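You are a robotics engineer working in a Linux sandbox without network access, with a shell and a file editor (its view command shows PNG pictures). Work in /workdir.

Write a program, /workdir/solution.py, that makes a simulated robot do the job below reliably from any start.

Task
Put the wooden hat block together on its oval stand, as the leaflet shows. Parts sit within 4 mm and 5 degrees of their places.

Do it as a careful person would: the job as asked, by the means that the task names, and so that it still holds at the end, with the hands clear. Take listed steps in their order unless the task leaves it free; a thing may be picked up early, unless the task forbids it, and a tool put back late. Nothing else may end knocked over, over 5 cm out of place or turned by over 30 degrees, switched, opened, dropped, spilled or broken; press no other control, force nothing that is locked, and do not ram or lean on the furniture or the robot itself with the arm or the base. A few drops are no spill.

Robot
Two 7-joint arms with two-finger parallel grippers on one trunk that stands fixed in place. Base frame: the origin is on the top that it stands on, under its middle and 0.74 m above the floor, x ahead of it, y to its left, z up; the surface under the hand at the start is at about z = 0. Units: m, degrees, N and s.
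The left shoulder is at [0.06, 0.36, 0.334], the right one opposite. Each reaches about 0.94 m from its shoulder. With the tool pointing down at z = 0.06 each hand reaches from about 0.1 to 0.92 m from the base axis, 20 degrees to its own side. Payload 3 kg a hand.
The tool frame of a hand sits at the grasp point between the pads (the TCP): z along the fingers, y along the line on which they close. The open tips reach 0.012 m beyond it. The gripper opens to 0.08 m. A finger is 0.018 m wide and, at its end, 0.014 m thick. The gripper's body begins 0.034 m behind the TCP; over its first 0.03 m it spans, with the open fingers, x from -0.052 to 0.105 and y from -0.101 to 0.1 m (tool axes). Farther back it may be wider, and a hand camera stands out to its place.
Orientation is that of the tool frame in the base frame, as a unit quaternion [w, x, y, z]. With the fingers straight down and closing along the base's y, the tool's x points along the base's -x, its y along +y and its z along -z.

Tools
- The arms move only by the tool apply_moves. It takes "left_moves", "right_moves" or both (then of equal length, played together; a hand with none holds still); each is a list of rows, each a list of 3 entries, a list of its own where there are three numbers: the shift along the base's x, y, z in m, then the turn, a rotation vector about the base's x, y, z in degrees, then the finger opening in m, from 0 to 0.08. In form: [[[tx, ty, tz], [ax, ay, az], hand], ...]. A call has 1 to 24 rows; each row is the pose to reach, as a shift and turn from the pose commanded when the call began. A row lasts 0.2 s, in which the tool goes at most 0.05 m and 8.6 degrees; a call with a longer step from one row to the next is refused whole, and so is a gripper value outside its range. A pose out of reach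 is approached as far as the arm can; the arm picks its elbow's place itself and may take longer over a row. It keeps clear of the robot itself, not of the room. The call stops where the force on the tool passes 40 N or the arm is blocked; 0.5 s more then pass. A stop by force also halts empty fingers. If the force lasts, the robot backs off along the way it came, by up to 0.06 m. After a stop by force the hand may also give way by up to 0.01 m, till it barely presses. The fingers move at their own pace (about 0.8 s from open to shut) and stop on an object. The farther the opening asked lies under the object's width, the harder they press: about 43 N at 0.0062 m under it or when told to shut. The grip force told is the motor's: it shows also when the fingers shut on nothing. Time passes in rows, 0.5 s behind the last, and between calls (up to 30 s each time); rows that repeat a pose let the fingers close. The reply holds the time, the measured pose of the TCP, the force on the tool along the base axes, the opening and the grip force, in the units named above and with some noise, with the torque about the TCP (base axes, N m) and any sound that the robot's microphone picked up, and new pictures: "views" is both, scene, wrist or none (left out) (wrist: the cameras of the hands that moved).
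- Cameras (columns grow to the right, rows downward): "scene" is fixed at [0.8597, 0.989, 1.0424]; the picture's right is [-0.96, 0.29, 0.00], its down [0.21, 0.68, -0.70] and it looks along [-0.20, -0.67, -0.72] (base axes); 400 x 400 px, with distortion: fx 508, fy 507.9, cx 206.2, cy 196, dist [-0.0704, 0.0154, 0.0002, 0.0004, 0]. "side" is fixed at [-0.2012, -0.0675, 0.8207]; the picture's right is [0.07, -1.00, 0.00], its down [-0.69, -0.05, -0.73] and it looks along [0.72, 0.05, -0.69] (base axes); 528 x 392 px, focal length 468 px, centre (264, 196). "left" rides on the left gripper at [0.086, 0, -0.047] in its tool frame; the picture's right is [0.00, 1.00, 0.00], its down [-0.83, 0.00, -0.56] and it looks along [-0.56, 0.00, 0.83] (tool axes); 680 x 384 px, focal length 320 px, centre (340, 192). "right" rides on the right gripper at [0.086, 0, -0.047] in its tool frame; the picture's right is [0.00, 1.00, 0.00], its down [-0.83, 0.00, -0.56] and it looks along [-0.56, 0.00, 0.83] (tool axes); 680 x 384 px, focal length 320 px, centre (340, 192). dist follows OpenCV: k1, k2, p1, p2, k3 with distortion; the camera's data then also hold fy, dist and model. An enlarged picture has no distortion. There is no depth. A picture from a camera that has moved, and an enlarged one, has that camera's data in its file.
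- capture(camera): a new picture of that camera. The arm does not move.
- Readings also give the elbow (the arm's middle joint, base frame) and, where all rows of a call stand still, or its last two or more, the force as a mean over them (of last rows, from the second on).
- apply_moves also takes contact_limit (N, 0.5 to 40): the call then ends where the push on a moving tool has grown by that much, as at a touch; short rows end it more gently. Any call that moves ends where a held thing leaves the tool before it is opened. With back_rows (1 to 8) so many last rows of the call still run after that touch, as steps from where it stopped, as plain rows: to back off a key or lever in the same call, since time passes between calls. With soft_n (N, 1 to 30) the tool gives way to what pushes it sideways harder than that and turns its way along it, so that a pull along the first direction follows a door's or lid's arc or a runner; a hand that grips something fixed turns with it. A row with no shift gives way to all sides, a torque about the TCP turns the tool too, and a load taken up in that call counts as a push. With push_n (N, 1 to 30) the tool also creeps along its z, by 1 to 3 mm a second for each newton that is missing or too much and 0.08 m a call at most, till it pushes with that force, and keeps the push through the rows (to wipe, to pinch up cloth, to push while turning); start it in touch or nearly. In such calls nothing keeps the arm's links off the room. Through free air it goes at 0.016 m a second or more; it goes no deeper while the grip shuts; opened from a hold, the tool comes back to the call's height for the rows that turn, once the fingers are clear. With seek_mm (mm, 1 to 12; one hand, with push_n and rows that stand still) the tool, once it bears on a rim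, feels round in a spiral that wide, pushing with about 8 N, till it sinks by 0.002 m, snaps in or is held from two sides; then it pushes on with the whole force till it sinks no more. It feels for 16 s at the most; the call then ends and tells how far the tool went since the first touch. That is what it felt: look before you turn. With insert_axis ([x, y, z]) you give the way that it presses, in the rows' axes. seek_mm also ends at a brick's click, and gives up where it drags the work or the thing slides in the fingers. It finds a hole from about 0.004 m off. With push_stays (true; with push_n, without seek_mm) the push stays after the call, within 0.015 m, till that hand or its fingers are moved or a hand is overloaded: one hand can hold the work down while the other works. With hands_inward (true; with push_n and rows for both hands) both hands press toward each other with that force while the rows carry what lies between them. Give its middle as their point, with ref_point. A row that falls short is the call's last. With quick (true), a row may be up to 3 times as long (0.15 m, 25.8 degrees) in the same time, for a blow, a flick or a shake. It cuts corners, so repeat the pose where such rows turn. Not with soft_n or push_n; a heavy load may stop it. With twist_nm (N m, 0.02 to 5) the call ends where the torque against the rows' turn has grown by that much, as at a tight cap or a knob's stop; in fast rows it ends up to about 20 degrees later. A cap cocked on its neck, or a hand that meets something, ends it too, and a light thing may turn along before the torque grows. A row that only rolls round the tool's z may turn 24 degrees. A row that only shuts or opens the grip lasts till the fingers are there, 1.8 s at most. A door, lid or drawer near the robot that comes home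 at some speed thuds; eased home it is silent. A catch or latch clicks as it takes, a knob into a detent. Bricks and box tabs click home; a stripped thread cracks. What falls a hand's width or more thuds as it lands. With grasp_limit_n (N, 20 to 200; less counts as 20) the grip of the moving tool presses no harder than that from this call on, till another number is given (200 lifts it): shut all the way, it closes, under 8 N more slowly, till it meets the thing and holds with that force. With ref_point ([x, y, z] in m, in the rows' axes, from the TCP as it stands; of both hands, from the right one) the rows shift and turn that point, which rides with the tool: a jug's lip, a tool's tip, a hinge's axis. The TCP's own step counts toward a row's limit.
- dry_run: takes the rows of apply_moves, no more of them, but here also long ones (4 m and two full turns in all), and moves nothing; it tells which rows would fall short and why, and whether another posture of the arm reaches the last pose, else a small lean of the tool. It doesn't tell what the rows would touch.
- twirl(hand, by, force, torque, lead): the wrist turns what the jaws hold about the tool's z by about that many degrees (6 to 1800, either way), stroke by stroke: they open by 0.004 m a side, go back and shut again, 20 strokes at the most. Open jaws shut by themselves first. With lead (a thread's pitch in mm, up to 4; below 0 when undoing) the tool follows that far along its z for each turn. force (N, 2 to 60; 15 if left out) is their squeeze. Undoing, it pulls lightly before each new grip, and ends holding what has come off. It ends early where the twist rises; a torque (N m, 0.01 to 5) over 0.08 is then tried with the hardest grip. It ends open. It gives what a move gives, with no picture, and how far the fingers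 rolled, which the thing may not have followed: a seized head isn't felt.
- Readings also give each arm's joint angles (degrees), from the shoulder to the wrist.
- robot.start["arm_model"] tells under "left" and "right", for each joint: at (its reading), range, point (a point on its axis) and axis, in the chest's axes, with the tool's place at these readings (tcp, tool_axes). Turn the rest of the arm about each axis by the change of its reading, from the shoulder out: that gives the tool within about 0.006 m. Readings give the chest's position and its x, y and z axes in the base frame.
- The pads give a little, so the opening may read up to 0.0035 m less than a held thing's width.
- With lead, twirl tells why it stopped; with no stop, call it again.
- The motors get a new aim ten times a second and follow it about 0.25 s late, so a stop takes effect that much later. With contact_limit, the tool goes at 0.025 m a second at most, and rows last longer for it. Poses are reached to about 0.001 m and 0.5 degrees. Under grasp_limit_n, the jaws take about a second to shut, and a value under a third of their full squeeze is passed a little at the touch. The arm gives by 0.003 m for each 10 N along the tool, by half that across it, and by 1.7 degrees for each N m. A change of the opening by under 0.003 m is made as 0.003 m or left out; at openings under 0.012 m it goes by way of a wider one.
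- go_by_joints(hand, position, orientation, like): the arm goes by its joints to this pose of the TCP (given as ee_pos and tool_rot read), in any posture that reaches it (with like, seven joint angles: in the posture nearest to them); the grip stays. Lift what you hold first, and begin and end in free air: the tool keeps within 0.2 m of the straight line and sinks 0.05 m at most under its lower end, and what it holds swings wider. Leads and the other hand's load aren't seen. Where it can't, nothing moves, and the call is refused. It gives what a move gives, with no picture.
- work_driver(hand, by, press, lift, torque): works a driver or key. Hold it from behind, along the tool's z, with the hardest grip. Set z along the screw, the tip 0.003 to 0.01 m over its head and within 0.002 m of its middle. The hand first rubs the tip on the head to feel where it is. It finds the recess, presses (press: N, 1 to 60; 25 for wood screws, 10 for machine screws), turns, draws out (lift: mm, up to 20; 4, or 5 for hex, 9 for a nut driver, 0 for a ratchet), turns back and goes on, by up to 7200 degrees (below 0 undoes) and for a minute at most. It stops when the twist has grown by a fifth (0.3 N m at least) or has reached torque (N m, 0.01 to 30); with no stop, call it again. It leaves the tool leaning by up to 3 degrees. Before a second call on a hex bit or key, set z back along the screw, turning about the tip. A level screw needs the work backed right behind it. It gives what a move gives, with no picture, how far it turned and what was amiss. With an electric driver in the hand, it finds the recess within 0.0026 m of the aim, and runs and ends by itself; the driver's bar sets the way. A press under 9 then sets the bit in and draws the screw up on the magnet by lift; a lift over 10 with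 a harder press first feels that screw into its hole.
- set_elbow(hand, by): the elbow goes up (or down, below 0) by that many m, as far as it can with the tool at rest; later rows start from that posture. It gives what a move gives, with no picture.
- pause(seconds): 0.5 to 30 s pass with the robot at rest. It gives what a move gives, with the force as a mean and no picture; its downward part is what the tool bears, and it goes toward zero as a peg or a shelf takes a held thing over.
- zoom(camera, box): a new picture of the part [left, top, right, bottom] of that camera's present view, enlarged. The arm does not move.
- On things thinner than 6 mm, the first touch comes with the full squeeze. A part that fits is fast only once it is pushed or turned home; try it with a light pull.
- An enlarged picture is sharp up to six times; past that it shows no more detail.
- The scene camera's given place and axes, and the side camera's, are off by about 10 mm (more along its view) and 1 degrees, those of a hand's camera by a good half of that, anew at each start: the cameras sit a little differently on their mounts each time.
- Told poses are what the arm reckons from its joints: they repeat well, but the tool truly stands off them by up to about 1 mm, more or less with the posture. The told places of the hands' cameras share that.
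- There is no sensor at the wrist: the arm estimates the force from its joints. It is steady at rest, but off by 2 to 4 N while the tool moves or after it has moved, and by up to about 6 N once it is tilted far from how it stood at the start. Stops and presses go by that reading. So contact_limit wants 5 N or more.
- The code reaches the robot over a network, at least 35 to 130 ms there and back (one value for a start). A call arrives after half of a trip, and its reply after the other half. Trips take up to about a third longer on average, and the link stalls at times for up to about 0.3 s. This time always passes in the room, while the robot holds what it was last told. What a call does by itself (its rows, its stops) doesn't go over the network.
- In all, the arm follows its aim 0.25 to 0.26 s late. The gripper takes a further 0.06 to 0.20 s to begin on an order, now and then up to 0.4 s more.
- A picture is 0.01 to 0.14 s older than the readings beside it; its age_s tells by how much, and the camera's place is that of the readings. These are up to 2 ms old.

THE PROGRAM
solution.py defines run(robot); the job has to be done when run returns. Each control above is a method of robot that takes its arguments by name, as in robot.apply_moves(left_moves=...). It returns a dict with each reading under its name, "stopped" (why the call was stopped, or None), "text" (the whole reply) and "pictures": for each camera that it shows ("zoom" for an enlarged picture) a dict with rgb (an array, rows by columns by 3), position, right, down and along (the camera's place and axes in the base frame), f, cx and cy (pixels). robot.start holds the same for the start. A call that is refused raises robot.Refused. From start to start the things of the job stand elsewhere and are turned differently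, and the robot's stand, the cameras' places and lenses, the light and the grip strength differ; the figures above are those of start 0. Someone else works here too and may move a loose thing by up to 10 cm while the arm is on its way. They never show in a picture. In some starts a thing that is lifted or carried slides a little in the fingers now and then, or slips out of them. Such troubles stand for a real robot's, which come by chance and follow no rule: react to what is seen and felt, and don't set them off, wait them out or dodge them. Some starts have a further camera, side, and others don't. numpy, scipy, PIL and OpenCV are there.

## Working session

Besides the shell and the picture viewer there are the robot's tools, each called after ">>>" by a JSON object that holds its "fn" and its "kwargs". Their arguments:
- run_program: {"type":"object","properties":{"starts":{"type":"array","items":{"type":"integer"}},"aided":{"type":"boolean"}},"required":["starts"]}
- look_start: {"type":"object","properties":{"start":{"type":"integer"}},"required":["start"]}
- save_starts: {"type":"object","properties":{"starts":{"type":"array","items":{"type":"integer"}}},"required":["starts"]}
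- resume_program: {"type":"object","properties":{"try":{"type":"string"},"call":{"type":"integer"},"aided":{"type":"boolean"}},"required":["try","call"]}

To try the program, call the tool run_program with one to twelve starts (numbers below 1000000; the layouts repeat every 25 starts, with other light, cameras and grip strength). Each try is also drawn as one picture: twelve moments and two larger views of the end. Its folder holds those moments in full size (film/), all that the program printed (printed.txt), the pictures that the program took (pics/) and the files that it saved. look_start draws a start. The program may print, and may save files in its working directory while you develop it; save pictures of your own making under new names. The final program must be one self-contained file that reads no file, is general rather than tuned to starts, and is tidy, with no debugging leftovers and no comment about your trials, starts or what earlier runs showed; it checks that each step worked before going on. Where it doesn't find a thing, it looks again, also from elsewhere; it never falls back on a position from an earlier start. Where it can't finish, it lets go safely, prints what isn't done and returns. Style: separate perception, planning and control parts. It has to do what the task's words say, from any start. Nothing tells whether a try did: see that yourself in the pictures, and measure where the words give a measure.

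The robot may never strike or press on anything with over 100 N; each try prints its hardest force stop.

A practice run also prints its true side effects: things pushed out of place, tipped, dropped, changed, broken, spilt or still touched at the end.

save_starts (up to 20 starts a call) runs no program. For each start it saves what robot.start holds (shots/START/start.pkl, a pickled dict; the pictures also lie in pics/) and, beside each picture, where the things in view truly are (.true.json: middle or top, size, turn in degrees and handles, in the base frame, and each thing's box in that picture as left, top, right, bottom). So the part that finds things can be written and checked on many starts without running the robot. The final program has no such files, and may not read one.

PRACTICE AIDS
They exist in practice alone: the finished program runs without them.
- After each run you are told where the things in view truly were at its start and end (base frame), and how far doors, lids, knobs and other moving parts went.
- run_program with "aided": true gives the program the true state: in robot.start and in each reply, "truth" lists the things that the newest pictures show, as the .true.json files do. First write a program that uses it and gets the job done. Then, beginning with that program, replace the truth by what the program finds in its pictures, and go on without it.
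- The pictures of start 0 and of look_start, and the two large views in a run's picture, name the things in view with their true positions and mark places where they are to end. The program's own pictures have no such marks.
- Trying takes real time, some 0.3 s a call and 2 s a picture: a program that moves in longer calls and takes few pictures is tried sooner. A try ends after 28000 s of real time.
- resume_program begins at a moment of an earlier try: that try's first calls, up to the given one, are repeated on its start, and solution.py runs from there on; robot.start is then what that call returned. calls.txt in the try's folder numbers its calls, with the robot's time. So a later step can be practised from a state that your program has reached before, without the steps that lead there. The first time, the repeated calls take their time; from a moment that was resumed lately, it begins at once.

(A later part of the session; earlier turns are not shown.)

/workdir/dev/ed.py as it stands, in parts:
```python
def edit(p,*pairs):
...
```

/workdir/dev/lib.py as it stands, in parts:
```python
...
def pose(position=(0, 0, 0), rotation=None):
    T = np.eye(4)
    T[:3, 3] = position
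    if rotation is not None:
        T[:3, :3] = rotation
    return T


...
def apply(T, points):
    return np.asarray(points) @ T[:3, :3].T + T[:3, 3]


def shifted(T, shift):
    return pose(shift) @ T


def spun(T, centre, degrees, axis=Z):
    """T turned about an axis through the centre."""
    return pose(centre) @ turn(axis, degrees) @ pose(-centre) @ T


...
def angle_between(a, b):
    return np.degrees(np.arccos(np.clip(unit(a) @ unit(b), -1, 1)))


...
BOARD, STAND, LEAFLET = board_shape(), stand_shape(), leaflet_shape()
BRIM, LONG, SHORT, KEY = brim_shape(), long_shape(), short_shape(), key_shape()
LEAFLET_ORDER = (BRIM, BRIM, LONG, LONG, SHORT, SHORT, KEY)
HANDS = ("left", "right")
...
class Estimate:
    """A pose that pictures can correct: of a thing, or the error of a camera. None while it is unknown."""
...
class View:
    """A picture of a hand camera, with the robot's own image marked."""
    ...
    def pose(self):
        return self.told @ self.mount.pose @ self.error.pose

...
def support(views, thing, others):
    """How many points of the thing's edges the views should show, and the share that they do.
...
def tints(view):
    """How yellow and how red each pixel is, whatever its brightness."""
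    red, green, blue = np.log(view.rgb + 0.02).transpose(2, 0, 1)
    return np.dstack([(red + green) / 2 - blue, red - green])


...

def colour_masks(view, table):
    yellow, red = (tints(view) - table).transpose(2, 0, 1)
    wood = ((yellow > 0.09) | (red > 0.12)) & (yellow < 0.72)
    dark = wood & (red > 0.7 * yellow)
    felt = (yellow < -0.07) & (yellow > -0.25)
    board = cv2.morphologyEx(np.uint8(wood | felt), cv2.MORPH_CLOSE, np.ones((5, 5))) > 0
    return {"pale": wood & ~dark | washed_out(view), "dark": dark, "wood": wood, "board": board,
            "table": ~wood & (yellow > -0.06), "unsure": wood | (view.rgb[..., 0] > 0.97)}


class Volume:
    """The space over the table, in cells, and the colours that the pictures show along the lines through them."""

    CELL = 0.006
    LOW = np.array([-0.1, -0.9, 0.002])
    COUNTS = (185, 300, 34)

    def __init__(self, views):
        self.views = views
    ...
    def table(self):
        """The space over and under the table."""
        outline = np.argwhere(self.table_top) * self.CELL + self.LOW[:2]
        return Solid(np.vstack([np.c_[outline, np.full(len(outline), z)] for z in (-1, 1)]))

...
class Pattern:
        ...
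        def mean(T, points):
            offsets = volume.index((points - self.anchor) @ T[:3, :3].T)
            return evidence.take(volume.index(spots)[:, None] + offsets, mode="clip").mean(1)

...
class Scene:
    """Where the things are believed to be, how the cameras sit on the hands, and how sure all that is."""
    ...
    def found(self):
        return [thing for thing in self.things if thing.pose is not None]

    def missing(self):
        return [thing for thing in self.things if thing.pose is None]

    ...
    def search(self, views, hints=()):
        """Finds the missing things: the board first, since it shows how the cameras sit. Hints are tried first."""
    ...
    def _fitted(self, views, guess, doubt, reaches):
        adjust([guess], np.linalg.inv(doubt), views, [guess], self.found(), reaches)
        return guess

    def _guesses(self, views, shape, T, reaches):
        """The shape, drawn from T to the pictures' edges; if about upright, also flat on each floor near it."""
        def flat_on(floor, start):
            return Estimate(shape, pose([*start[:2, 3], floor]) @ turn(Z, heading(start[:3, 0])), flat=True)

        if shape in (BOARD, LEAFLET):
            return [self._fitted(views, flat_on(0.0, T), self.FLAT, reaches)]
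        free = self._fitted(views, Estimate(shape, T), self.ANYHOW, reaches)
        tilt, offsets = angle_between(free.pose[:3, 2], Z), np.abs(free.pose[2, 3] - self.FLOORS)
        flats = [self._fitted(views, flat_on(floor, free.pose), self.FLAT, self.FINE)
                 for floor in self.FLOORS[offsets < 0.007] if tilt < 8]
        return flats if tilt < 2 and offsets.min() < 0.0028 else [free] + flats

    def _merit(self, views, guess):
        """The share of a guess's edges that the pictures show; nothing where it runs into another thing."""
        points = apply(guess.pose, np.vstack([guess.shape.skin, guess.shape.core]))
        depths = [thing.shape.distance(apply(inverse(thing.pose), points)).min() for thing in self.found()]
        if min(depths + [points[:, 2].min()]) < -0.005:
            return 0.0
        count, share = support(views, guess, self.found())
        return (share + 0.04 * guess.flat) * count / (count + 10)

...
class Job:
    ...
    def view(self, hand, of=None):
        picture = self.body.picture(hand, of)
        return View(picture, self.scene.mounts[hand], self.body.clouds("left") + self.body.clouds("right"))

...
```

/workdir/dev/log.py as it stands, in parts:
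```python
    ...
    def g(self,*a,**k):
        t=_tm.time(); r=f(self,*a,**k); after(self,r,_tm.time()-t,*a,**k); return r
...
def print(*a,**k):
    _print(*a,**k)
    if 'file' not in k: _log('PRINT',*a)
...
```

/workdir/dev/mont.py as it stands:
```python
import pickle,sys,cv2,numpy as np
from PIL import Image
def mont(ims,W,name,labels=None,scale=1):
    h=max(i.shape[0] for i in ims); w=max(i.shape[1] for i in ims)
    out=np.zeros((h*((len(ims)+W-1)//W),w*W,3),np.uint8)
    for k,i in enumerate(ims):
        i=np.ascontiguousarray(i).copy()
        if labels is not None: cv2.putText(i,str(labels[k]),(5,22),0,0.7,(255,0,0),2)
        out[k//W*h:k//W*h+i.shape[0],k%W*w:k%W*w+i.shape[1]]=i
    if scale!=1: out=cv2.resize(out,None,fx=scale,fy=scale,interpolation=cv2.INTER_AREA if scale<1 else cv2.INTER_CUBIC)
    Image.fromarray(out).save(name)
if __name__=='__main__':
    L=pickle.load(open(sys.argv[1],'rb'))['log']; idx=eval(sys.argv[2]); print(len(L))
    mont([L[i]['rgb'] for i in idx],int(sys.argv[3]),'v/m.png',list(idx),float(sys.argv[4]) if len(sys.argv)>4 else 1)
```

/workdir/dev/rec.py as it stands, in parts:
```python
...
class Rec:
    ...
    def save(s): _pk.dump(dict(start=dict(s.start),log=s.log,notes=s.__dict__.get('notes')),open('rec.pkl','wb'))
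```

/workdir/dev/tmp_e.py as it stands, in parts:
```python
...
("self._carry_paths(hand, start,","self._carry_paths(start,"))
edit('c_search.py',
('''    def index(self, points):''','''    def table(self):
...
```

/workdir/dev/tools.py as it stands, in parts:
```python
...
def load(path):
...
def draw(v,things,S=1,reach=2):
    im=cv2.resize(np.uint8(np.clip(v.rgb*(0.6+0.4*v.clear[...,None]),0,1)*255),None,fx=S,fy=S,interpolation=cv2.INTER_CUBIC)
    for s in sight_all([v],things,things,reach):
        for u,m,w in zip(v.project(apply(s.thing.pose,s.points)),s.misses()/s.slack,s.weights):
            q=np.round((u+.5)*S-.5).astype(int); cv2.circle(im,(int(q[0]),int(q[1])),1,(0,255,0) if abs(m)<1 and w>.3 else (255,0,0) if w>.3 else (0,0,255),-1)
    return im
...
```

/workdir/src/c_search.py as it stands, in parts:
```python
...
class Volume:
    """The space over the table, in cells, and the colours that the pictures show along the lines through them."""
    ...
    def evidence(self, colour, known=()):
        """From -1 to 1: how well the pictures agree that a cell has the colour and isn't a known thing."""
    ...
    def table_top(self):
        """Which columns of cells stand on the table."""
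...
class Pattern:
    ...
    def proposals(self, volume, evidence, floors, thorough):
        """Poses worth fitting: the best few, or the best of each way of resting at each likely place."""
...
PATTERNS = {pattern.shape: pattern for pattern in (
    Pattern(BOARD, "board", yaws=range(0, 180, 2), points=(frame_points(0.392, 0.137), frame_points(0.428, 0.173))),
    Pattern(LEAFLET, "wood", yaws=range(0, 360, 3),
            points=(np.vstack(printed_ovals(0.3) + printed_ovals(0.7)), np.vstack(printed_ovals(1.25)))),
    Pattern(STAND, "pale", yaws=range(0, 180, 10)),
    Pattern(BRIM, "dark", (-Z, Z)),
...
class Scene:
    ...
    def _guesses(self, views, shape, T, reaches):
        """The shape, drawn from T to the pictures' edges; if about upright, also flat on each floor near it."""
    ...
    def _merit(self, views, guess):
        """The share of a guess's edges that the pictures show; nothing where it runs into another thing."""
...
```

View /workdir/v/m.png

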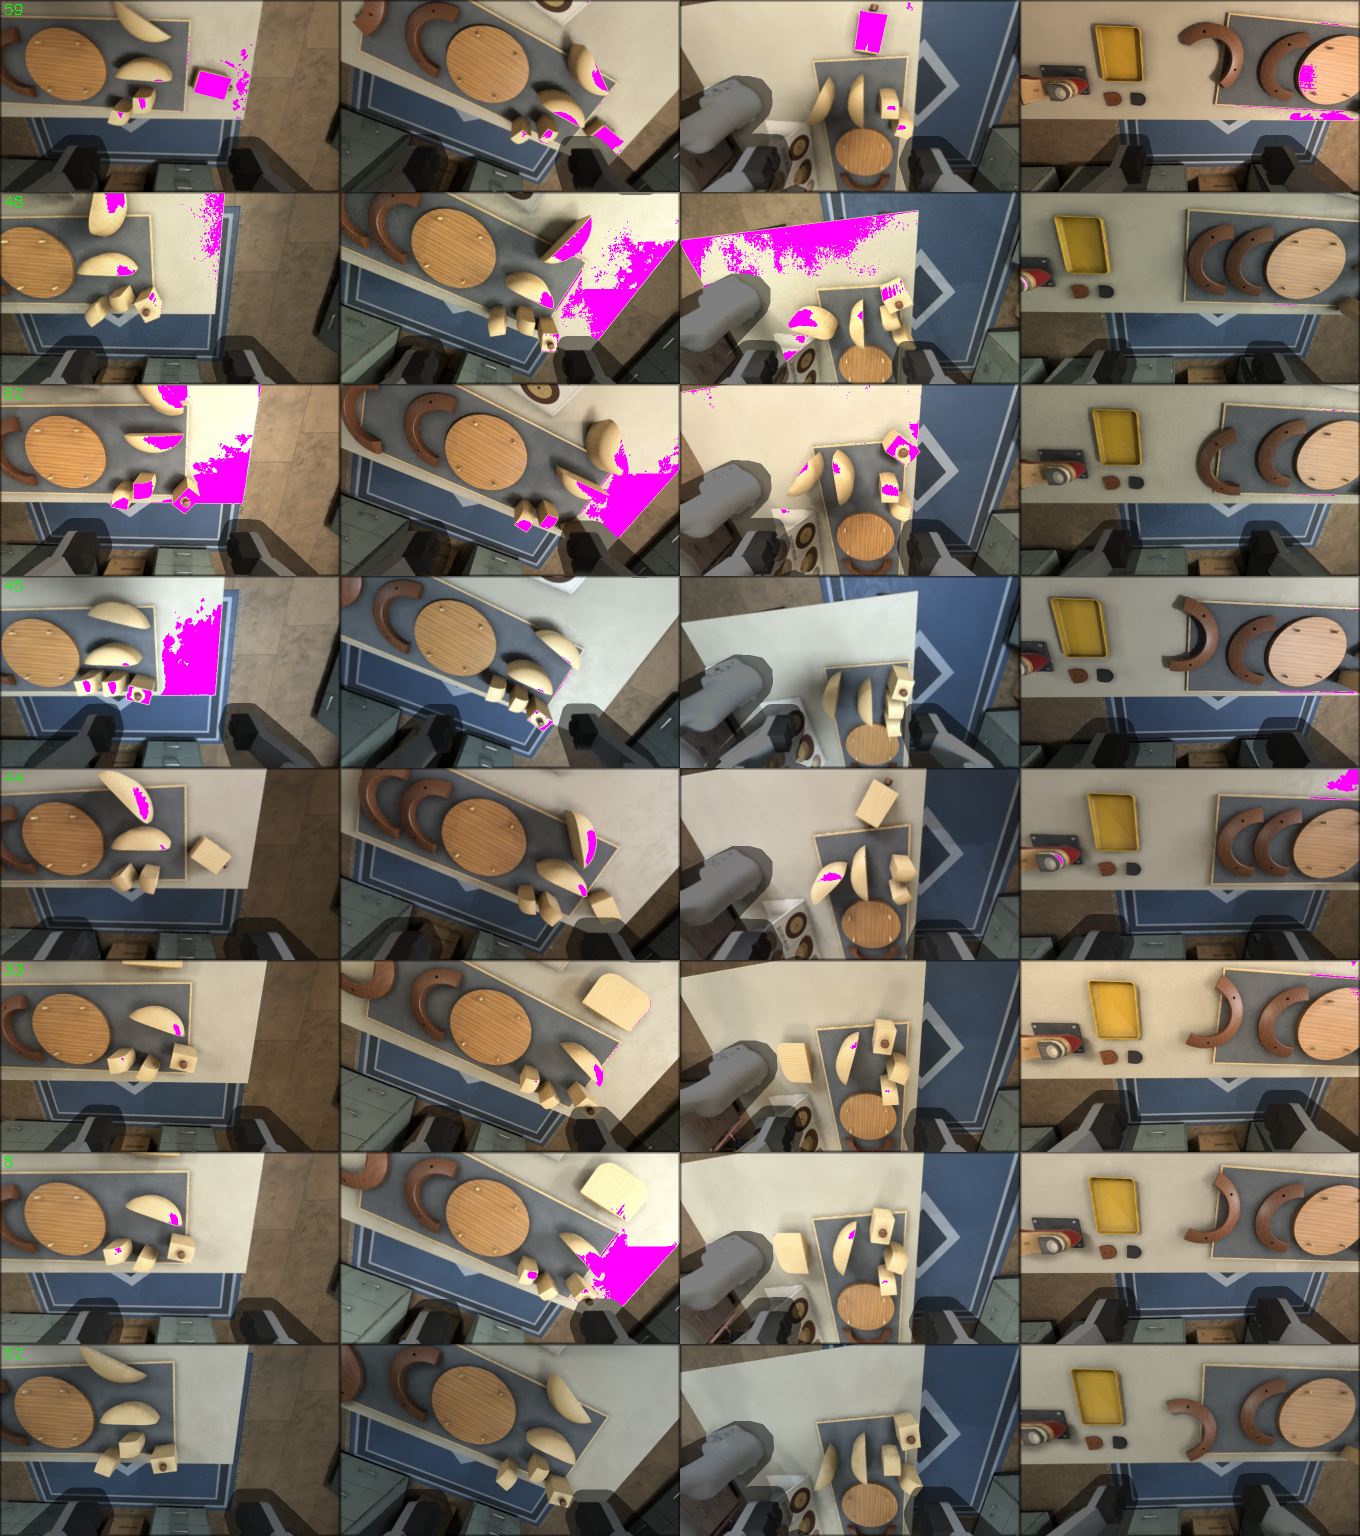

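```bash
cd /workdir/dev && export OMP_NUM_THREADS=1 OPENBLAS_NUM_THREADS=1 && cat > t40.py <<'E'
from tools import *
for s in (59,48,62,45,44,33,8,30,21,47,28,32,52,41,23):
    W,T=pickle.load(open(f'/tmp/sv/f{s}.ft','rb'))
    W=W[W[:,3]==0]; T=T[T[:,3]==0]; o=f'{s} n{len(W)} '
    for clip in (.96,.92):
        o+=f'| clip{clip}: {np.mean(W[:,2]>clip) if len(W) else 0:.2f}/{np.mean(T[:,2]>clip):.2f} '
        for k,th in ((1,.02),(1,.035),(1.5,.04)):
            f=lambda a:np.mean((a[:,2]>clip)&(a[:,0]-k*a[:,1]>th)) if len(a) else 0
            o+=f' {f(W):.2f}/{f(T):.3f}'
    print(o)
E
python t40.py
```

```text
59 n2948 | clip0.96: 0.96/0.04  0.96/0.016 0.96/0.015 0.96/0.016| clip0.92: 0.98/0.05  0.98/0.016 0.98/0.016 0.98/0.016
48 n10114 | clip0.96: 0.98/0.23  0.61/0.000 0.53/0.000 0.52/0.000| clip0.92: 0.99/0.38  0.62/0.003 0.54/0.000 0.53/0.000
62 n10995 | clip0.96: 0.98/0.13  0.87/0.001 0.83/0.000 0.89/0.012| clip0.92: 0.99/0.25  0.89/0.001 0.84/0.000 0.90/0.012
45 n1883 | clip0.96: 0.96/0.02  0.75/0.000 0.63/0.000 0.39/0.000| clip0.92: 0.98/0.05  0.76/0.000 0.64/0.000 0.40/0.000
44 n3171 | clip0.96: 0.96/0.01  0.85/0.000 0.74/0.000 0.77/0.000| clip0.92: 0.97/0.01  0.86/0.000 0.75/0.000 0.77/0.000
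33 n1245 | clip0.96: 0.95/0.01  0.95/0.009 0.95/0.007 0.95/0.002| clip0.92: 0.97/0.02  0.97/0.012 0.97/0.009 0.97/0.002
8 n3235 | clip0.96: 0.99/0.04  0.90/0.000 0.88/0.000 0.89/0.000| clip0.92: 0.99/0.06  0.91/0.000 0.88/0.000 0.90/0.000
30 n3683 | clip0.96: 0.98/0.19  0.98/0.001 0.97/0.000 0.97/0.001| clip0.92: 0.99/0.33  0.99/0.002 0.98/0.000 0.98/0.001
21 n3381 | clip0.96: 0.99/0.00  0.99/0.000 0.97/0.000 0.82/0.000| clip0.92: 1.00/0.01  1.00/0.000 0.98/0.000 0.82/0.000
47 n1305 | clip0.96: 0.95/0.02  0.80/0.000 0.70/0.000 0.61/0.000| clip0.92: 0.98/0.02  0.82/0.000 0.71/0.000 0.62/0.000
28 n517 | clip0.96: 0.94/0.01  0.94/0.000 0.94/0.000 0.94/0.000| clip0.92: 0.96/0.16  0.96/0.000 0.96/0.000 0.96/0.000
32 n1094 | clip0.96: 1.00/0.00  1.00/0.000 1.00/0.000 1.00/0.000| clip0.92: 1.00/0.06  1.00/0.000 1.00/0.000 1.00/0.000
52 n0 | clip0.96: 0.00/0.00  0.00/0.000 0.00/0.000 0.00/0.000| clip0.92: 0.00/0.03  0.00/0.000 0.00/0.000 0.00/0.000
41 n0 | clip0.96: 0.00/0.00  0.00/0.000 0.00/0.000 0.00/0.000| clip0.92: 0.00/0.14  0.00/0.000 0.00/0.000 0.00/0.000
23 n0 | clip0.96: 0.00/0.00  0.00/0.000 0.00/0.000 0.00/0.000| clip0.92: 0.00/0.01  0.00/0.000 0.00/0.000 0.00/0.000
```

```bash
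cd /workdir/dev && export OMP_NUM_THREADS=1 OPENBLAS_NUM_THREADS=1 && cp src_047/c_search.py ../src/c_search.py && python build.py && cp lib.py lib_old.py && python - <<'E'
from ed import edit
edit('c_search.py',(('def colour_masks(view, table):','class Volume:'),'''def colour_masks(view, table):
    """What each pixel seems to show. Glare bleaches pale wood to nearly the table's tint, but leaves it greener."""
    yellow, red = (tints(view) - table).transpose(2, 0, 1)
    glare = view.rgb[..., 0] > 0.95 * np.percentile(view.rgb[..., 0] * view.clear, 99.9)
    wood = ((yellow > 0.09) | (red > 0.12) | glare & (yellow > red + 0.025)) & (yellow < 0.72)
    dark = wood & (red > 0.7 * yellow)
    felt = (yellow < -0.07) & (yellow > -0.25)
    board = cv2.morphologyEx(np.uint8(wood | felt), cv2.MORPH_CLOSE, np.ones((5, 5))) > 0
    return {"pale": wood & ~dark, "dark": dark, "wood": wood, "board": board, "table": ~wood & (yellow > -0.06),
            "unsure": wood | glare}


'''))
E
python build.py && cat > t41.py <<'E'
import sys,pickle,glob,time,importlib
L=importlib.import_module(sys.argv[1]); np=L.np
ss=sys.argv[2:] or sorted((f[8:-4] for f in glob.glob('/tmp/sv/*.pkl')),key=int)
for s in ss:
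    sh,poses,mounts=pickle.load(open(f'/tmp/sv/{s}.pkl','rb'))
    sc=L.Scene(); vs=[L.View(x['pic'],sc.mounts[x['cam']],x['clouds']) for x in sh]; t=time.time(); sc.search(vs)
    ref=[(sh_,T) for sh_,T in zip((L.BOARD,L.LEAFLET,L.STAND)+L.LEAFLET_ORDER,poses) if T is not None]
    worst=max(min([np.linalg.norm(L.apply(T,th.shape.middle)-L.apply(th.pose,th.shape.middle)) for s_,T in ref if s_ is th.shape] or [0]) for th in sc.found())
    print(s,f'{time.time()-t:.0f}s',[x.shape.name[:2] for x in sc.missing()],f'{worst*1e3:.1f}mm',f'{np.prod(np.ptp(sc.table.corners[:,:2],axis=0)):.2f}',flush=True)
E
(python t41.py lib > o1.txt 2>&1 &); timeout 570 python t41.py lib_old > o2.txt 2>&1; paste o1.txt o2.txt
```

```text
1 16s [] 0.4mm 1.46	1 17s [] 0.4mm 1.46
8 13s [] 0.6mm 1.31	8 17s [] 0.6mm 1.31
12 16s [] 0.8mm 1.32	12 16s [] 0.8mm 1.32
16 14s [] 0.7mm 1.31	16 14s [] 0.7mm 1.31
18 14s [] 0.3mm 1.31	18 17s [] 0.3mm 1.31
19 13s [] 0.5mm 1.31	19 19s [] 0.5mm 1.31
20 32s [] 126.5mm 1.22	20 33s [] 126.6mm 1.22
21 16s [] 0.8mm 1.19	21 15s [] 0.8mm 1.19
22 18s [] 0.4mm 1.23	22 17s [] 0.4mm 1.23
23 14s [] 0.5mm 1.24	23 17s [] 0.5mm 1.24
24 17s [] 0.5mm 1.19	24 16s [] 0.5mm 1.19
27 13s [] 0.5mm 1.26	27 16s [] 0.5mm 1.26
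28 31s [] 0.4mm 1.46	28 15s [] 0.4mm 1.46
29 14s [] 0.4mm 1.22	29 17s [] 0.4mm 1.22
30 33s [] 0.6mm 1.22	30 24s [] 0.6mm 1.22
31 15s [] 0.4mm 1.19	31 14s [] 0.4mm 1.19
32 14s [] 0.8mm 1.32	32 22s [] 0.8mm 1.32
33 15s [] 192.7mm 1.31	33 27s ['lo'] 0.3mm 1.31
34 13s [] 0.7mm 1.31	34 15s [] 0.7mm 1.31
35 16s [] 0.7mm 1.22	35 14s [] 0.7mm 1.22
36 15s [] 0.4mm 1.26	36 15s [] 0.4mm 1.26
41 31s ['ke'] 0.8mm 1.32	41 35s ['ke'] 0.8mm 1.32
42 18s [] 0.5mm 1.23	42 14s [] 0.5mm 1.23
44 26s [] 0.5mm 1.32	44 25s [] 0.5mm 1.32
45 30s [] 0.5mm 1.24	45 31s [] 0.5mm 1.24
47 14s [] 0.6mm 1.23	47 14s [] 0.6mm 1.23
48 14s [] 0.4mm 1.20	48 22s [] 0.4mm 1.20
49 14s [] 0.5mm 1.19	49 16s [] 0.5mm 1.19
50 16s [] 0.5mm 1.22	50 15s [] 0.5mm 1.22
51 17s [] 0.6mm 1.23	
52 18s [] 0.6mm 1.26	
```

```bash
cd /workdir/dev && export OMP_NUM_THREADS=1 OPENBLAS_NUM_THREADS=1 && ls ../runs | grep -E "start(41|20)$"; for r in $(ls ../runs | grep -E "start(41|20)$" | tail -3); do echo $r; grep -E "^search" ../runs/$r/log.txt | head -4; done; sleep 200; tail -14 o1.txt; python - <<'E'
from tools import *
from PIL import Image
sh,poses,mounts=pickle.load(open('/tmp/sv/41.pkl','rb'))
M={h:Estimate(pose=m) for h,m in zip(HANDS,mounts)}
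vs=[View(x['pic'],M[x['cam']],x['clouds']) for x in sh]
things=[Estimate(s,T) for s,T in zip((BOARD,LEAFLET,STAND)+LEAFLET_ORDER,poses) if T is not None]
ims=[draw(v,things) for v in vs[:4]]
Image.fromarray(np.vstack([np.hstack(ims[i:i+2]) for i in range(0,len(ims),2)])).save('../v/m.png')
E
```

```text
036_start20
038_start41
036_start20
search 8v 139s missing ['le', 'st', 'lo', 'sh', 'sh', 'ke']
search 16v 176s missing ['le', 'st', 'lo', 'sh', 'sh', 'ke']
038_start41
search 8v 74s missing ['ke']
search 16v 5s missing []
50 16s [] 0.5mm 1.22
51 17s [] 0.6mm 1.23
52 18s [] 0.6mm 1.26
53 28s [] 0.8mm 1.24
54 17s [] 0.5mm 1.21
55 28s [] 0.4mm 1.22
56 14s [] 0.5mm 1.19
57 14s [] 0.5mm 1.32
58 16s [] 34.8mm 1.31
59 14s [] 0.9mm 1.31
60 27s [] 0.8mm 1.24
61 15s [] 0.4mm 1.26
62 14s [] 0.5mm 1.32
63 34s [] 0.9mm 1.15
```

View /workdir/v/m.png

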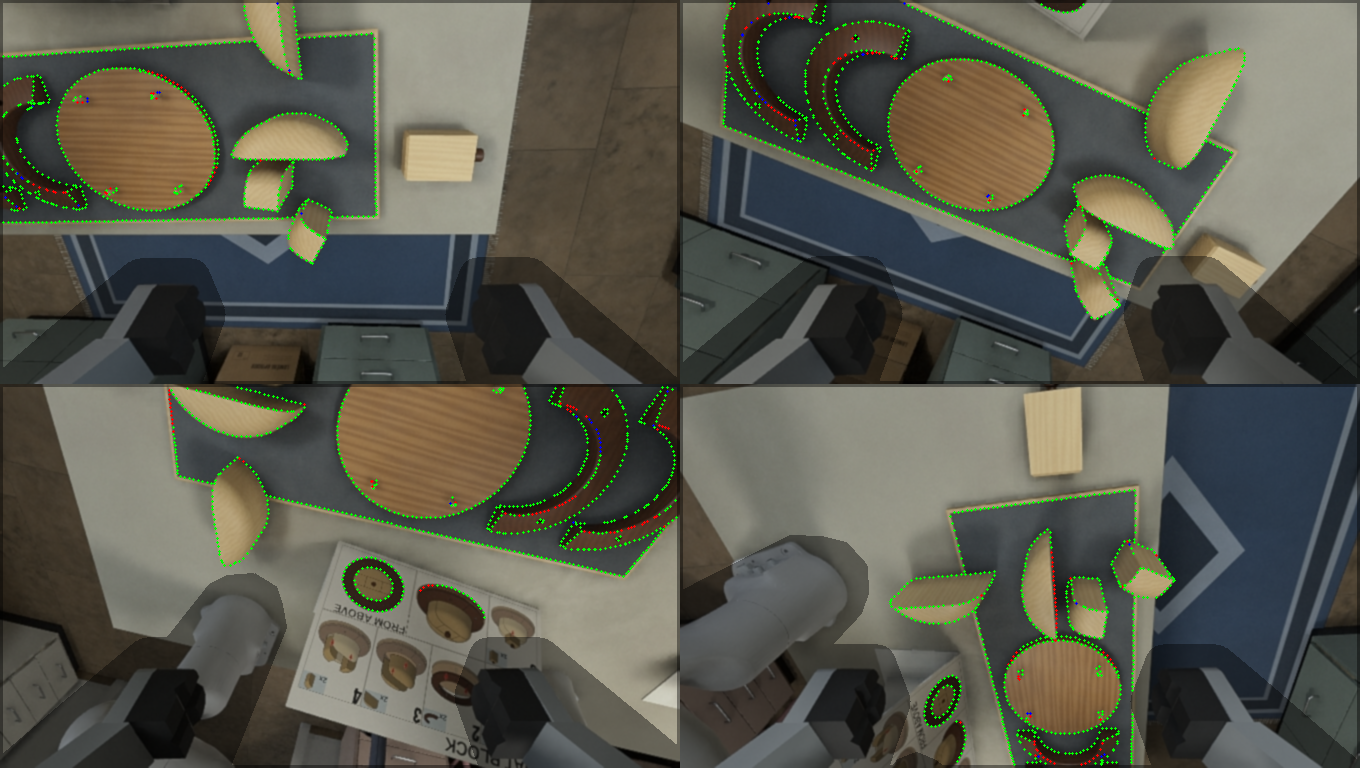

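```bash
cd /workdir/dev && export OMP_NUM_THREADS=1 OPENBLAS_NUM_THREADS=1 && tail -3 o1.txt && diff src_047/c_search.py ../src/c_search.py; cat > t42.py <<'E'
from tools import *
import sys
s=sys.argv[1]
sh,poses,mounts=pickle.load(open(f'/tmp/sv/{s}.pkl','rb'))
sc=Scene(); vs=[View(x['pic'],sc.mounts[x['cam']],x['clouds']) for x in sh]
sc.search(vs); print('missing',[t.shape.name for t in sc.missing()])
for t,T in zip(sc.things,poses):
    print(t.shape.name,None if t.pose is None else (apply(t.pose,t.shape.middle),t.pose[:3,2],support(vs,t,sc.found())),'| ref',None if T is None else (apply(T,t.shape.middle),T[:3,2]))
if len(sys.argv)>2:
    vol=Volume(vs); known=[t for t in sc.found() if t is not sc.board]; ev=vol.evidence('pale',known)
    P=np.array(eval(sys.argv[2])); i=np.round((P-vol.LOW)/vol.CELL).astype(int); print('evidence',ev[i[0],i[1],:12],'table',vol.table_top[i[0],i[1]])
    for eff in Scene.EFFORTS[:3]:
        print('effort')
        for T in PATTERNS[KEY].proposals(vol,ev,eff.floors,eff.thorough):
            if np.linalg.norm(apply(T,KEY.middle)-P)<.08:
                gs=sc._guesses(vs,KEY,T,eff.reaches); g=max(gs,key=lambda g:sc._merit(vs,g))
                print(apply(T,KEY.middle),T[:3,2],T[2,:3],'->',apply(g.pose,KEY.middle),g.pose[:3,2],round(sc._merit(vs,g),2),np.round(support(vs,g,sc.found()),2))
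E
(python t42.py 58 > o2.txt 2>&1 &); grep -m1 "PLAN.* ke " ../runs/038_start41/log.txt | cut -c1-120; python t42.py 41 "[0.62,0.6,0.025]" | cut -c1-170; cat o2.txt | cut -c1-220
```

```text
63 34s [] 0.9mm 1.15
64 14s [] 0.3mm 1.31
76 15s [] 0.5mm 1.22
22a23
>     """What each pixel seems to show. Glare bleaches pale wood to nearly the table's tint, but leaves it greener."""
24c25,26
<     wood = ((yellow > 0.09) | (red > 0.12)) & (yellow < 0.72)
---
>     glare = view.rgb[..., 0] > 0.95 * np.percentile(view.rgb[..., 0] * view.clear, 99.9)
>     wood = ((yellow > 0.09) | (red > 0.12) | glare & (yellow > red + 0.025)) & (yellow < 0.72)
29c31
<             "unsure": wood | (view.rgb[..., 0] > 0.97)}
---
>             "unsure": wood | glare}
PLAN 1.0s left ke at [0.559, 0.529, 0.024] grasp [0.0, -0.012, 0.079] lean 35 seat False [0.548, 0.436, 0.01] q [-46.0, 
missing ['key piece']
board (array([0.534, 0.078, 0.004]), array([ 0.002, -0.   ,  1.   ]), (np.int64(1176), np.float64(0.9838293479172127))) | ref (array([0.533, 0.078, 0.004]), array([ 0.002
leaflet (array([ 0.207, -0.022,  0.133]), array([-0.,  0.,  1.]), (np.int64(297), np.float64(0.8890999997036904))) | ref (array([ 0.206, -0.022,  0.133]), array([-0.001, 
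stand (array([0.533, 0.077, 0.031]), array([-0.001, -0.001,  1.   ]), (np.int64(1072), np.float64(0.8298291980982668))) | ref (array([0.533, 0.078, 0.031]), array([-0.001
brim half (array([ 0.539, -0.257,  0.026]), array([ 0., -0.,  1.]), (np.int64(859), np.float64(0.7417697151532819))) | ref (array([ 0.538, -0.257,  0.026]), array([ 0., -
brim half (array([ 0.537, -0.131,  0.027]), array([-0.   , -0.001,  1.   ]), (np.int64(1081), np.float64(0.786901355877921))) | ref (array([ 0.536, -0.131,  0.026]), arra
long crown piece (array([0.514, 0.352, 0.064]), array([0., 0., 1.]), (np.int64(315), np.float64(0.9278173525509078))) | ref (array([0.514, 0.352, 0.064]), array([0.001, 0
long crown piece (array([0.35 , 0.338, 0.061]), array([-0.111, -0.003,  0.994]), (np.int64(314), np.float64(0.9567548943510096))) | ref (array([0.35 , 0.338, 0.062]), arr
short crown piece (array([0.672, 0.369, 0.063]), array([0., 0., 1.]), (np.int64(163), np.float64(0.8748289292952517))) | ref (array([0.672, 0.369, 0.064]), array([-0.,  0
short crown piece (array([0.587, 0.315, 0.064]), array([ 0., -0.,  1.]), (np.int64(190), np.float64(0.9083564763839744))) | ref (array([0.587, 0.315, 0.064]), array([ 0.,
key piece None | ref None
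evidence [-1. -1. -1. -1. -1. -1. -1. -1. -1. -1. -1. -1.] table True
effort
[0.556 0.562 0.03 ] [-0.174 -0.985  0.   ] [ 0. -1.  0.] -> [0.561 0.571 0.024] [-0.025 -0.998 -0.055] 0.0 [184.     0.61]
[0.569 0.574 0.03 ] [ 0.985 -0.174  0.   ] [ 0. -1.  0.] -> [0.574 0.566 0.026] [ 0.999 -0.039  0.022] 0.24 [214.     0.25]
[0.557 0.586 0.03 ] [0.174 0.985 0.   ] [ 0. -1.  0.] -> [0.562 0.591 0.026] [0.028 0.999 0.044] 0.0 [175.     0.69]
[0.545 0.574 0.03 ] [-0.985  0.174  0.   ] [ 0. -1.  0.] -> [0.555 0.567 0.026] [-1.     0.022  0.01 ] 0.28 [230.    0.3]
[0.568 0.573 0.041] [ 0.5   -0.866  0.   ] [-1.  0.  0.] -> [0.567 0.573 0.034] [ 0.379 -0.919 -0.113] 0.0 [201.     0.21]
[0.572 0.59  0.041] [0.866 0.5   0.   ] [-1.  0.  0.] -> [0.572 0.585 0.043] [0.848 0.53  0.029] 0.12 [179.     0.13]
[0.555 0.594 0.041] [-0.5    0.866  0.   ] [-1.  0.  0.] -> [0.559 0.591 0.034] [-0.326  0.944 -0.048] 0.0 [191.     0.21]
[0.551 0.578 0.041] [-0.866 -0.5    0.   ] [-1.  0.  0.] -> [0.558 0.575 0.04 ] [-0.807 -0.591 -0.001] 0.14 [196.     0.14]
[0.551 0.607 0.03 ] [-0.866 -0.5    0.   ] [ 0. -1.  0.] -> [0.564 0.606 0.03 ] [-0.898 -0.436  0.058] 0.13 [183.     0.14]
[0.568 0.605 0.03 ] [ 0.5   -0.866  0.   ] [ 0. -1.  0.] -> [0.564 0.602 0.028] [ 0.268 -0.961 -0.063] 0.12 [201.     0.13]
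[0.57  0.622 0.03 ] [0.866 0.5   0.   ] [ 0. -1.  0.] -> [0.581 0.61  0.028] [ 0.958  0.286 -0.03 ] 0.14 [177.     0.14]
[0.553 0.624 0.03 ] [-0.5    0.866  0.   ] [ 0. -1.  0.] -> [0.562 0.627 0.025] [-0.021  1.    -0.018] 0.28 [178.    0.3]
effort
[0.556 0.562 0.03 ] [-0.174 -0.985  0.   ] [ 0. -1.  0.] -> [0.561 0.571 0.024] [-0.025 -0.998 -0.055] 0.0 [184.     0.61]
[0.565 0.565 0.03 ] [ 0.574 -0.819  0.   ] [ 0. -1.  0.] -> [0.565 0.571 0.029] [ 0.438 -0.896 -0.076] 0.16 [210.     0.17]
[0.569 0.574 0.03 ] [ 0.985 -0.174  0.   ] [ 0. -1.  0.] -> [0.574 0.566 0.026] [ 0.999 -0.039  0.022] 0.24 [214.     0.25]
[0.566 0.582 0.03 ] [0.819 0.574 0.   ] [ 0. -1.  0.] -> [0.565 0.589 0.03 ] [0.782 0.623 0.006] 0.13 [199.     0.14]
[0.557 0.586 0.03 ] [0.174 0.985 0.   ] [ 0. -1.  0.] -> [0.562 0.591 0.026] [0.028 0.999 0.044] 0.0 [175.     0.69]
[0.549 0.583 0.03 ] [-0.574  0.819  0.   ] [ 0. -1.  0.] -> [0.554 0.59  0.032] [-0.331  0.935  0.128] 0.2 [207.     0.21]
[0.545 0.574 0.03 ] [-0.985  0.174  0.   ] [ 0. -1.  0.] -> [0.555 0.567 0.026] [-1.     0.022  0.01 ] 0.28 [230.    0.3]
[0.548 0.566 0.03 ] [-0.819 -0.574  0.   ] [ 0. -1.  0.] -> [0.557 0.575 0.024] [-0.794 -0.604 -0.07 ] 0.0 [200.     0.15]
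[0.568 0.573 0.041] [ 0.5   -0.866  0.   ] [-1.  0.  0.] -> [0.567 0.573 0.034] [ 0.379 -0.919 -0.113] 0.0 [201.     0.21]
[0.573 0.581 0.041] [ 0.966 -0.259  0.   ] [-1.  0.  0.] -> [0.59  0.595 0.042] [ 0.99  -0.091  0.11 ] 0.23 [177.     0.24]
[0.572 0.59  0.041] [0.866 0.5   0.   ] [-1.  0.  0.] -> [0.572 0.585 0.043] [0.848 0.53  0.029] 0.12 [179.     0.13]
[0.565 0.595 0.041] [0.259 0.966 0.   ] [-1.  0.  0.] -> [0.559 0.591 0.031] [0.219 0.974 0.053] 0.0 [191.     0.26]
[0.555 0.594 0.041] [-0.5    0.866  0.   ] [-1.  0.  0.] -> [0.559 0.591 0.034] [-0.326  0.944 -0.048] 0.0 [191.     0.21]
[0.55  0.587 0.041] [-0.966  0.259  0.   ] [-1.  0.  0.] -> [0.572 0.593 0.04 ] [-0.949  0.269 -0.167] 0.17 [188.     0.18]
[0.551 0.578 0.041] [-0.866 -0.5    0.   ] [-1.  0.  0.] -> [0.558 0.575 0.04 ] [-0.807 -0.591 -0.001] 0.14 [196.     0.14]
[0.558 0.572 0.041] [-0.259 -0.966  0.   ] [-1.  0.  0.] -> [0.556 0.574 0.033] [-0.206 -0.978 -0.037] 0.0 [207.     0.23]
[0.551 0.607 0.03 ] [-0.866 -0.5    0.   ] [ 0. -1.  0.] -> [0.564 0.606 0.03 ] [-0.898 -0.436  0.058] 0.13 [183.     0.14]
[0.559 0.602 0.03 ] [-0.259 -0.966  0.   ] [ 0. -1.  0.] -> [0.562 0.59  0.039] [-0.116 -0.961  0.25 ] 0.25 [190.     0.27]
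[0.568 0.605 0.03 ] [ 0.5   -0.866  0.   ] [ 0. -1.  0.] -> [0.564 0.602 0.028] [ 0.268 -0.961 -0.063] 0.12 [201.     0.13]
[0.572 0.613 0.03 ] [ 0.966 -0.259  0.   ] [ 0. -1.  0.] -> [0.581 0.602 0.025] [ 0.958 -0.288 -0.004] 0.14 [177.     0.15]
[0.57  0.622 0.03 ] [0.866 0.5   0.   ] [ 0. -1.  0.] -> [0.581 0.61  0.028] [ 0.958  0.286 -0.03 ] 0.14 [177.     0.14]
[0.562 0.627 0.03 ] [0.259 0.966 0.   ] [ 0. -1.  0.] -> [0.565 0.625 0.027] [0.072 0.997 0.022] 0.25 [163.     0.26]
[0.553 0.624 0.03 ] [-0.5    0.866  0.   ] [ 0. -1.  0.] -> [0.562 0.627 0.025] [-0.021  1.    -0.018] 0.28 [178.    0.3]
[0.548 0.616 0.03 ] [-0.966  0.259  0.   ] [ 0. -1.  0.] -> [0.557 0.61  0.024] [-0.976  0.21  -0.06 ] 0.0 [186.     0.11]
effort
[0.556 0.562 0.03 ] [-0.174 -0.985  0.   ] [ 0. -1.  0.] -> [0.561 0.571 0.024] [-0.025 -0.998 -0.055] 0.0 [184.     0.61]
[0.565 0.565 0.03 ] [ 0.574 -0.819  0.   ] [ 0. -1.  0.] -> [0.561 0.572 0.026] [ 0.004 -0.995 -0.099] 0.0 [178.     0.57]
[0.569 0.574 0.03 ] [ 0.985 -0.174  0.   ] [ 0. -1.  0.] -> [0.554 0.567 0.025] [ 1.    -0.022 -0.009] 0.25 [239.     0.26]
[0.566 0.582 0.03 ] [0.819 0.574 0.   ] [ 0. -1.  0.] -> [0.566 0.592 0.028] [ 0.742  0.67  -0.01 ] 0.16 [192.     0.17]
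[0.557 0.586 0.03 ] [0.174 0.985 0.   ] [ 0. -1.  0.] -> [0.562 0.591 0.026] [0.027 0.998 0.051] 0.0 [177.     0.67]
[0.549 0.583 0.03 ] [-0.574  0.819  0.   ] [ 0. -1.  0.] -> [0.562 0.591 0.026] [0.017 0.999 0.049] 0.0 [187.     0.71]
[0.545 0.574 0.03 ] [-0.985  0.174  0.   ] [ 0. -1.  0.] -> [0.569 0.566 0.028] [-0.98   0.061 -0.188] 0.0 [195.    0.3]
[0.548 0.566 0.03 ] [-0.819 -0.574  0.   ] [ 0. -1.  0.] -> [0.555 0.579 0.027] [-0.765 -0.644 -0.031] 0.15 [203.     0.16]
[0.568 0.573 0.041] [ 0.5   -0.866  0.   ] [-1.  0.  0.] -> [0.564 0.575 0.027] [ 0.269 -0.947 -0.175] 0.0 [207.     0.25]
[0.573 0.581 0.041] [ 0.966 -0.259  0.   ] [-1.  0.  0.] -> [0.574 0.57  0.046] [ 0.899 -0.435 -0.055] 0.12 [182.     0.12]
[0.572 0.59  0.041] [0.866 0.5   0.   ] [-1.  0.  0.] -> [0.571 0.585 0.041] [0.802 0.59  0.097] 0.14 [183.     0.15]
[0.565 0.595 0.041] [0.259 0.966 0.   ] [-1.  0.  0.] -> [0.555 0.589 0.03 ] [0.035 0.992 0.121] 0.0 [174.     0.43]
[0.555 0.594 0.041] [-0.5    0.866  0.   ] [-1.  0.  0.] -> [0.562 0.59  0.03 ] [-0.208  0.977 -0.052] 0.0 [175.     0.25]
[0.55  0.587 0.041] [-0.966  0.259  0.   ] [-1.  0.  0.] -> [0.572 0.595 0.037] [-0.949  0.28  -0.142] 0.0 [189.     0.17]
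[0.551 0.578 0.041] [-0.866 -0.5    0.   ] [-1.  0.  0.] -> [0.559 0.574 0.039] [-0.811 -0.585 -0.007] 0.15 [193.     0.15]
[0.558 0.572 0.041] [-0.259 -0.966  0.   ] [-1.  0.  0.] -> [0.555 0.575 0.021] [-0.143 -0.968 -0.207] 0.0 [172.     0.27]
[0.551 0.607 0.03 ] [-0.866 -0.5    0.   ] [ 0. -1.  0.] -> [0.566 0.599 0.033] [-0.902 -0.424  0.08 ] 0.14 [184.     0.15]
[0.559 0.602 0.03 ] [-0.259 -0.966  0.   ] [ 0. -1.  0.] -> [0.561 0.572 0.024] [-0.029 -0.997 -0.073] 0.0 [184.    0.6]
[0.568 0.605 0.03 ] [ 0.5   -0.866  0.   ] [ 0. -1.  0.] -> [0.562 0.573 0.025] [-0.014 -0.994 -0.105] 0.0 [179.     0.58]
[0.572 0.613 0.03 ] [ 0.966 -0.259  0.   ] [ 0. -1.  0.] -> [0.581 0.6   0.023] [ 0.942 -0.332 -0.037] 0.15 [184.     0.15]
[0.57  0.622 0.03 ] [0.866 0.5   0.   ] [ 0. -1.  0.] -> [0.589 0.594 0.042] [ 0.986 -0.033  0.161] 0.31 [168.     0.33]
[0.562 0.627 0.03 ] [0.259 0.966 0.   ] [ 0. -1.  0.] -> [0.567 0.622 0.018] [ 0.13   0.963 -0.234] 0.0 [170.     0.29]
[0.553 0.624 0.03 ] [-0.5    0.866  0.   ] [ 0. -1.  0.] -> [0.563 0.629 0.025] [-0.012  1.    -0.028] 0.0 [172.     0.27]
[0.548 0.616 0.03 ] [-0.966  0.259  0.   ] [ 0. -1.  0.] -> [0.569 0.594 0.042] [-0.992  0.058 -0.111] 0.32 [201.     0.34]
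missing []
board (array([0.513, 0.072, 0.004]), array([0.001, 0.   , 1.   ]), (np.int64(1140), np.float64(0.9842113033293874))) | ref (array([0.512, 0.038, 0.004]), array([ 0.001, -0.   ,  1.   ]))
leaflet (array([ 0.171, -0.011,  0.133]), array([-0., -0.,  1.]), (np.int64(258), np.float64(0.8896749005514105))) | ref (array([ 0.171, -0.011,  0.133]), array([-0., -0.,  1.]))
stand (array([0.513, 0.073, 0.031]), array([-0., -0.,  1.]), (np.int64(1101), np.float64(0.8618932204027805))) | ref (array([0.514, 0.072, 0.031]), array([-0., -0.,  1.]))
brim half (array([ 0.507, -0.136,  0.027]), array([-0., -0.,  1.]), (np.int64(1074), np.float64(0.8327121802310566))) | ref (array([ 0.503, -0.331,  0.027]), array([ 0., -0.,  1.]))
brim half (array([ 0.502, -0.331,  0.026]), array([ 0., -0.,  1.]), (np.int64(792), np.float64(0.8336246473250006))) | ref (array([ 0.508, -0.136,  0.027]), array([ 0., -0.,  1.]))
long crown piece (array([0.278, 0.38 , 0.025]), array([-0.994,  0.107,  0.018]), (np.int64(370), np.float64(0.9214826761596122))) | ref (array([0.278, 0.379, 0.025]), array([-0.994,  0.108,  0.018]))
long crown piece (array([0.466, 0.392, 0.064]), array([ 0.001, -0.   ,  1.   ]), (np.int64(300), np.float64(0.9476042360807746))) | ref (array([0.466, 0.392, 0.064]), array([ 0.001, -0.   ,  1.   ]))
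short crown piece (array([0.635, 0.348, 0.063]), array([-0.,  0.,  1.]), (np.int64(155), np.float64(0.9075038018220297))) | ref (array([0.635, 0.348, 0.063]), array([-0.,  0.,  1.]))
short crown piece (array([0.603, 0.26 , 0.064]), array([-0., -0.,  1.]), (np.int64(251), np.float64(0.8884161031689107))) | ref (array([0.603, 0.26 , 0.064]), array([-0., -0.,  1.]))
key piece (array([0.592, 0.46 , 0.073]), array([ 0., -0.,  1.]), (np.int64(162), np.float64(0.9137785883011267))) | ref (array([0.592, 0.46 , 0.073]), array([ 0., -0.,  1.]))
```

```bash
cd /workdir/dev && export OMP_NUM_THREADS=1 OPENBLAS_NUM_THREADS=1 && sed -n 1,100p ../src/a_geometry.py
```

```text
import heapq
import itertools
from collections import Counter
from dataclasses import dataclass
from functools import cached_property

import cv2
import numpy as np
from scipy.linalg import block_diag
from scipy.spatial import ConvexHull, cKDTree
from scipy.spatial.transform import Rotation

# ======================================================================================
# Geometry: poses are 4 x 4 matrices, lengths are in metres and angles in degrees
# ======================================================================================

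X, Y, Z = np.eye(3)


def unit(v):
    v = np.asarray(v, float)
    return v / np.maximum(np.linalg.norm(v, axis=-1, keepdims=True), 1e-12)


def pose(position=(0, 0, 0), rotation=None):
    T = np.eye(4)
    T[:3, 3] = position
    if rotation is not None:
        T[:3, :3] = rotation
    return T


def turn(axis, degrees):
    return pose(rotation=cv2.Rodrigues(np.radians(degrees) * unit(axis))[0])


def inverse(T):
    return pose(-T[:3, :3].T @ T[:3, 3], T[:3, :3].T)


def apply(T, points):
    return np.asarray(points) @ T[:3, :3].T + T[:3, 3]


def shifted(T, shift):
    return pose(shift) @ T


def spun(T, centre, degrees, axis=Z):
    """T turned about an axis through the centre."""
    return pose(centre) @ turn(axis, degrees) @ pose(-centre) @ T


def nudged(T, twist):
    """T shifted by twist[:3] and turned about its own origin by twist[3:] (radians)."""
    return pose(T[:3, 3] + twist[:3], cv2.Rodrigues(np.asarray(twist[3:], float))[0] @ T[:3, :3])


def twist_between(A, B):
    """The twist that nudges A into B."""
    return np.r_[B[:3, 3] - A[:3, 3], Rotation.from_matrix(B[:3, :3] @ A[:3, :3].T).as_rotvec()]


def gap_between(A, B):
    """Distance and angle from one pose to another."""
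    twist = twist_between(A, B)
    return np.linalg.norm(twist[:3]), np.degrees(np.linalg.norm(twist[3:]))


def between(A, B, share):
    return nudged(A, share * twist_between(A, B))


def angle_between(a, b):
    return np.degrees(np.arccos(np.clip(unit(a) @ unit(b), -1, 1)))


def heading(v):
    return np.degrees(np.arctan2(v[1], v[0]))


def box_corners(low, high):
    return np.array(list(itertools.product(*zip(low, high))), float)


def passes_within(eye, points, centre, radius):
    """Which of the lines from the eye to the points come that near to the centre."""
    rays = points - eye
    reach = np.clip(rays @ (centre - eye) / (rays * rays).sum(1), 0, 1)
    return np.linalg.norm(eye + reach[:, None] * rays - centre, axis=1) < radius


class Solid:
    """A convex body, kept as its corners and its faces' planes."""

    def __init__(self, points):
        self.hull = ConvexHull(points)
        self.corners = self.hull.points[self.hull.vertices]
        planes = self.hull.equations
        self.planes = planes[np.unique(planes.round(4), axis=0, return_index=True)[1]]
```

```bash
cd /workdir/dev && export OMP_NUM_THREADS=1 OPENBLAS_NUM_THREADS=1 && python - <<'E'
from ed import edit
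edit('c_search.py',('''        """The shape, drawn from T to the pictures' edges; if about upright, also flat on each floor near it."""''',
'''        """The shape, drawn from T to the pictures' edges; if about upright or lying, also level on a floor near it."""'''),
('''        flats = [self._fitted(views, flat_on(floor, free.pose), self.FLAT, self.FINE)
''','''        if abs(tilt - 90) < 8:
            return [free, self._fitted(views, Estimate(shape, self._levelled(shape, free.pose)), self.FLAT, self.FINE)]
        flats = [self._fitted(views, flat_on(floor, free.pose), self.FLAT, self.FINE)
'''),
('''    def _merit(self, views, guess):
''','''    def _levelled(self, shape, T):
        """The pose nearest to T in which the shape rests on a floor with one of its axes upright."""
        up = max([*T[:3, :3].T, *-T[:3, :3].T], key=lambda axis: axis[2])
        T = spun(T, apply(T, shape.middle), angle_between(up, Z), np.cross(up, Z))
        return shifted(T, min(self.FLOORS - apply(T, shape.corners)[:, 2].min(), key=abs) * Z)

    def _merit(self, views, guess):
'''))
E
python build.py && awk 'length>120' lib.py; (python t41.py lib 44 33 8 58 34 > o2.txt 2>&1 &); python t42.py 41 | cut -c1-170 | tail -2;  python t41.py lib 59 41; sleep 25; cat o2.txt
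```

```text
short crown piece (array([0.587, 0.315, 0.064]), array([ 0., -0.,  1.]), (np.int64(190), np.float64(0.9101779984938515))) | ref (array([0.587, 0.315, 0.064]), array([ 0.,
key piece (array([0.56 , 0.59 , 0.025]), array([0.024, 1.   , 0.004]), (np.int64(212), np.float64(0.897019981377374))) | ref None
59 14s [] 0.9mm 1.31
41 14s [] 0.9mm 1.32
44 29s [] 0.5mm 1.32
33 16s [] 192.7mm 1.31
8 14s [] 0.6mm 1.31
```

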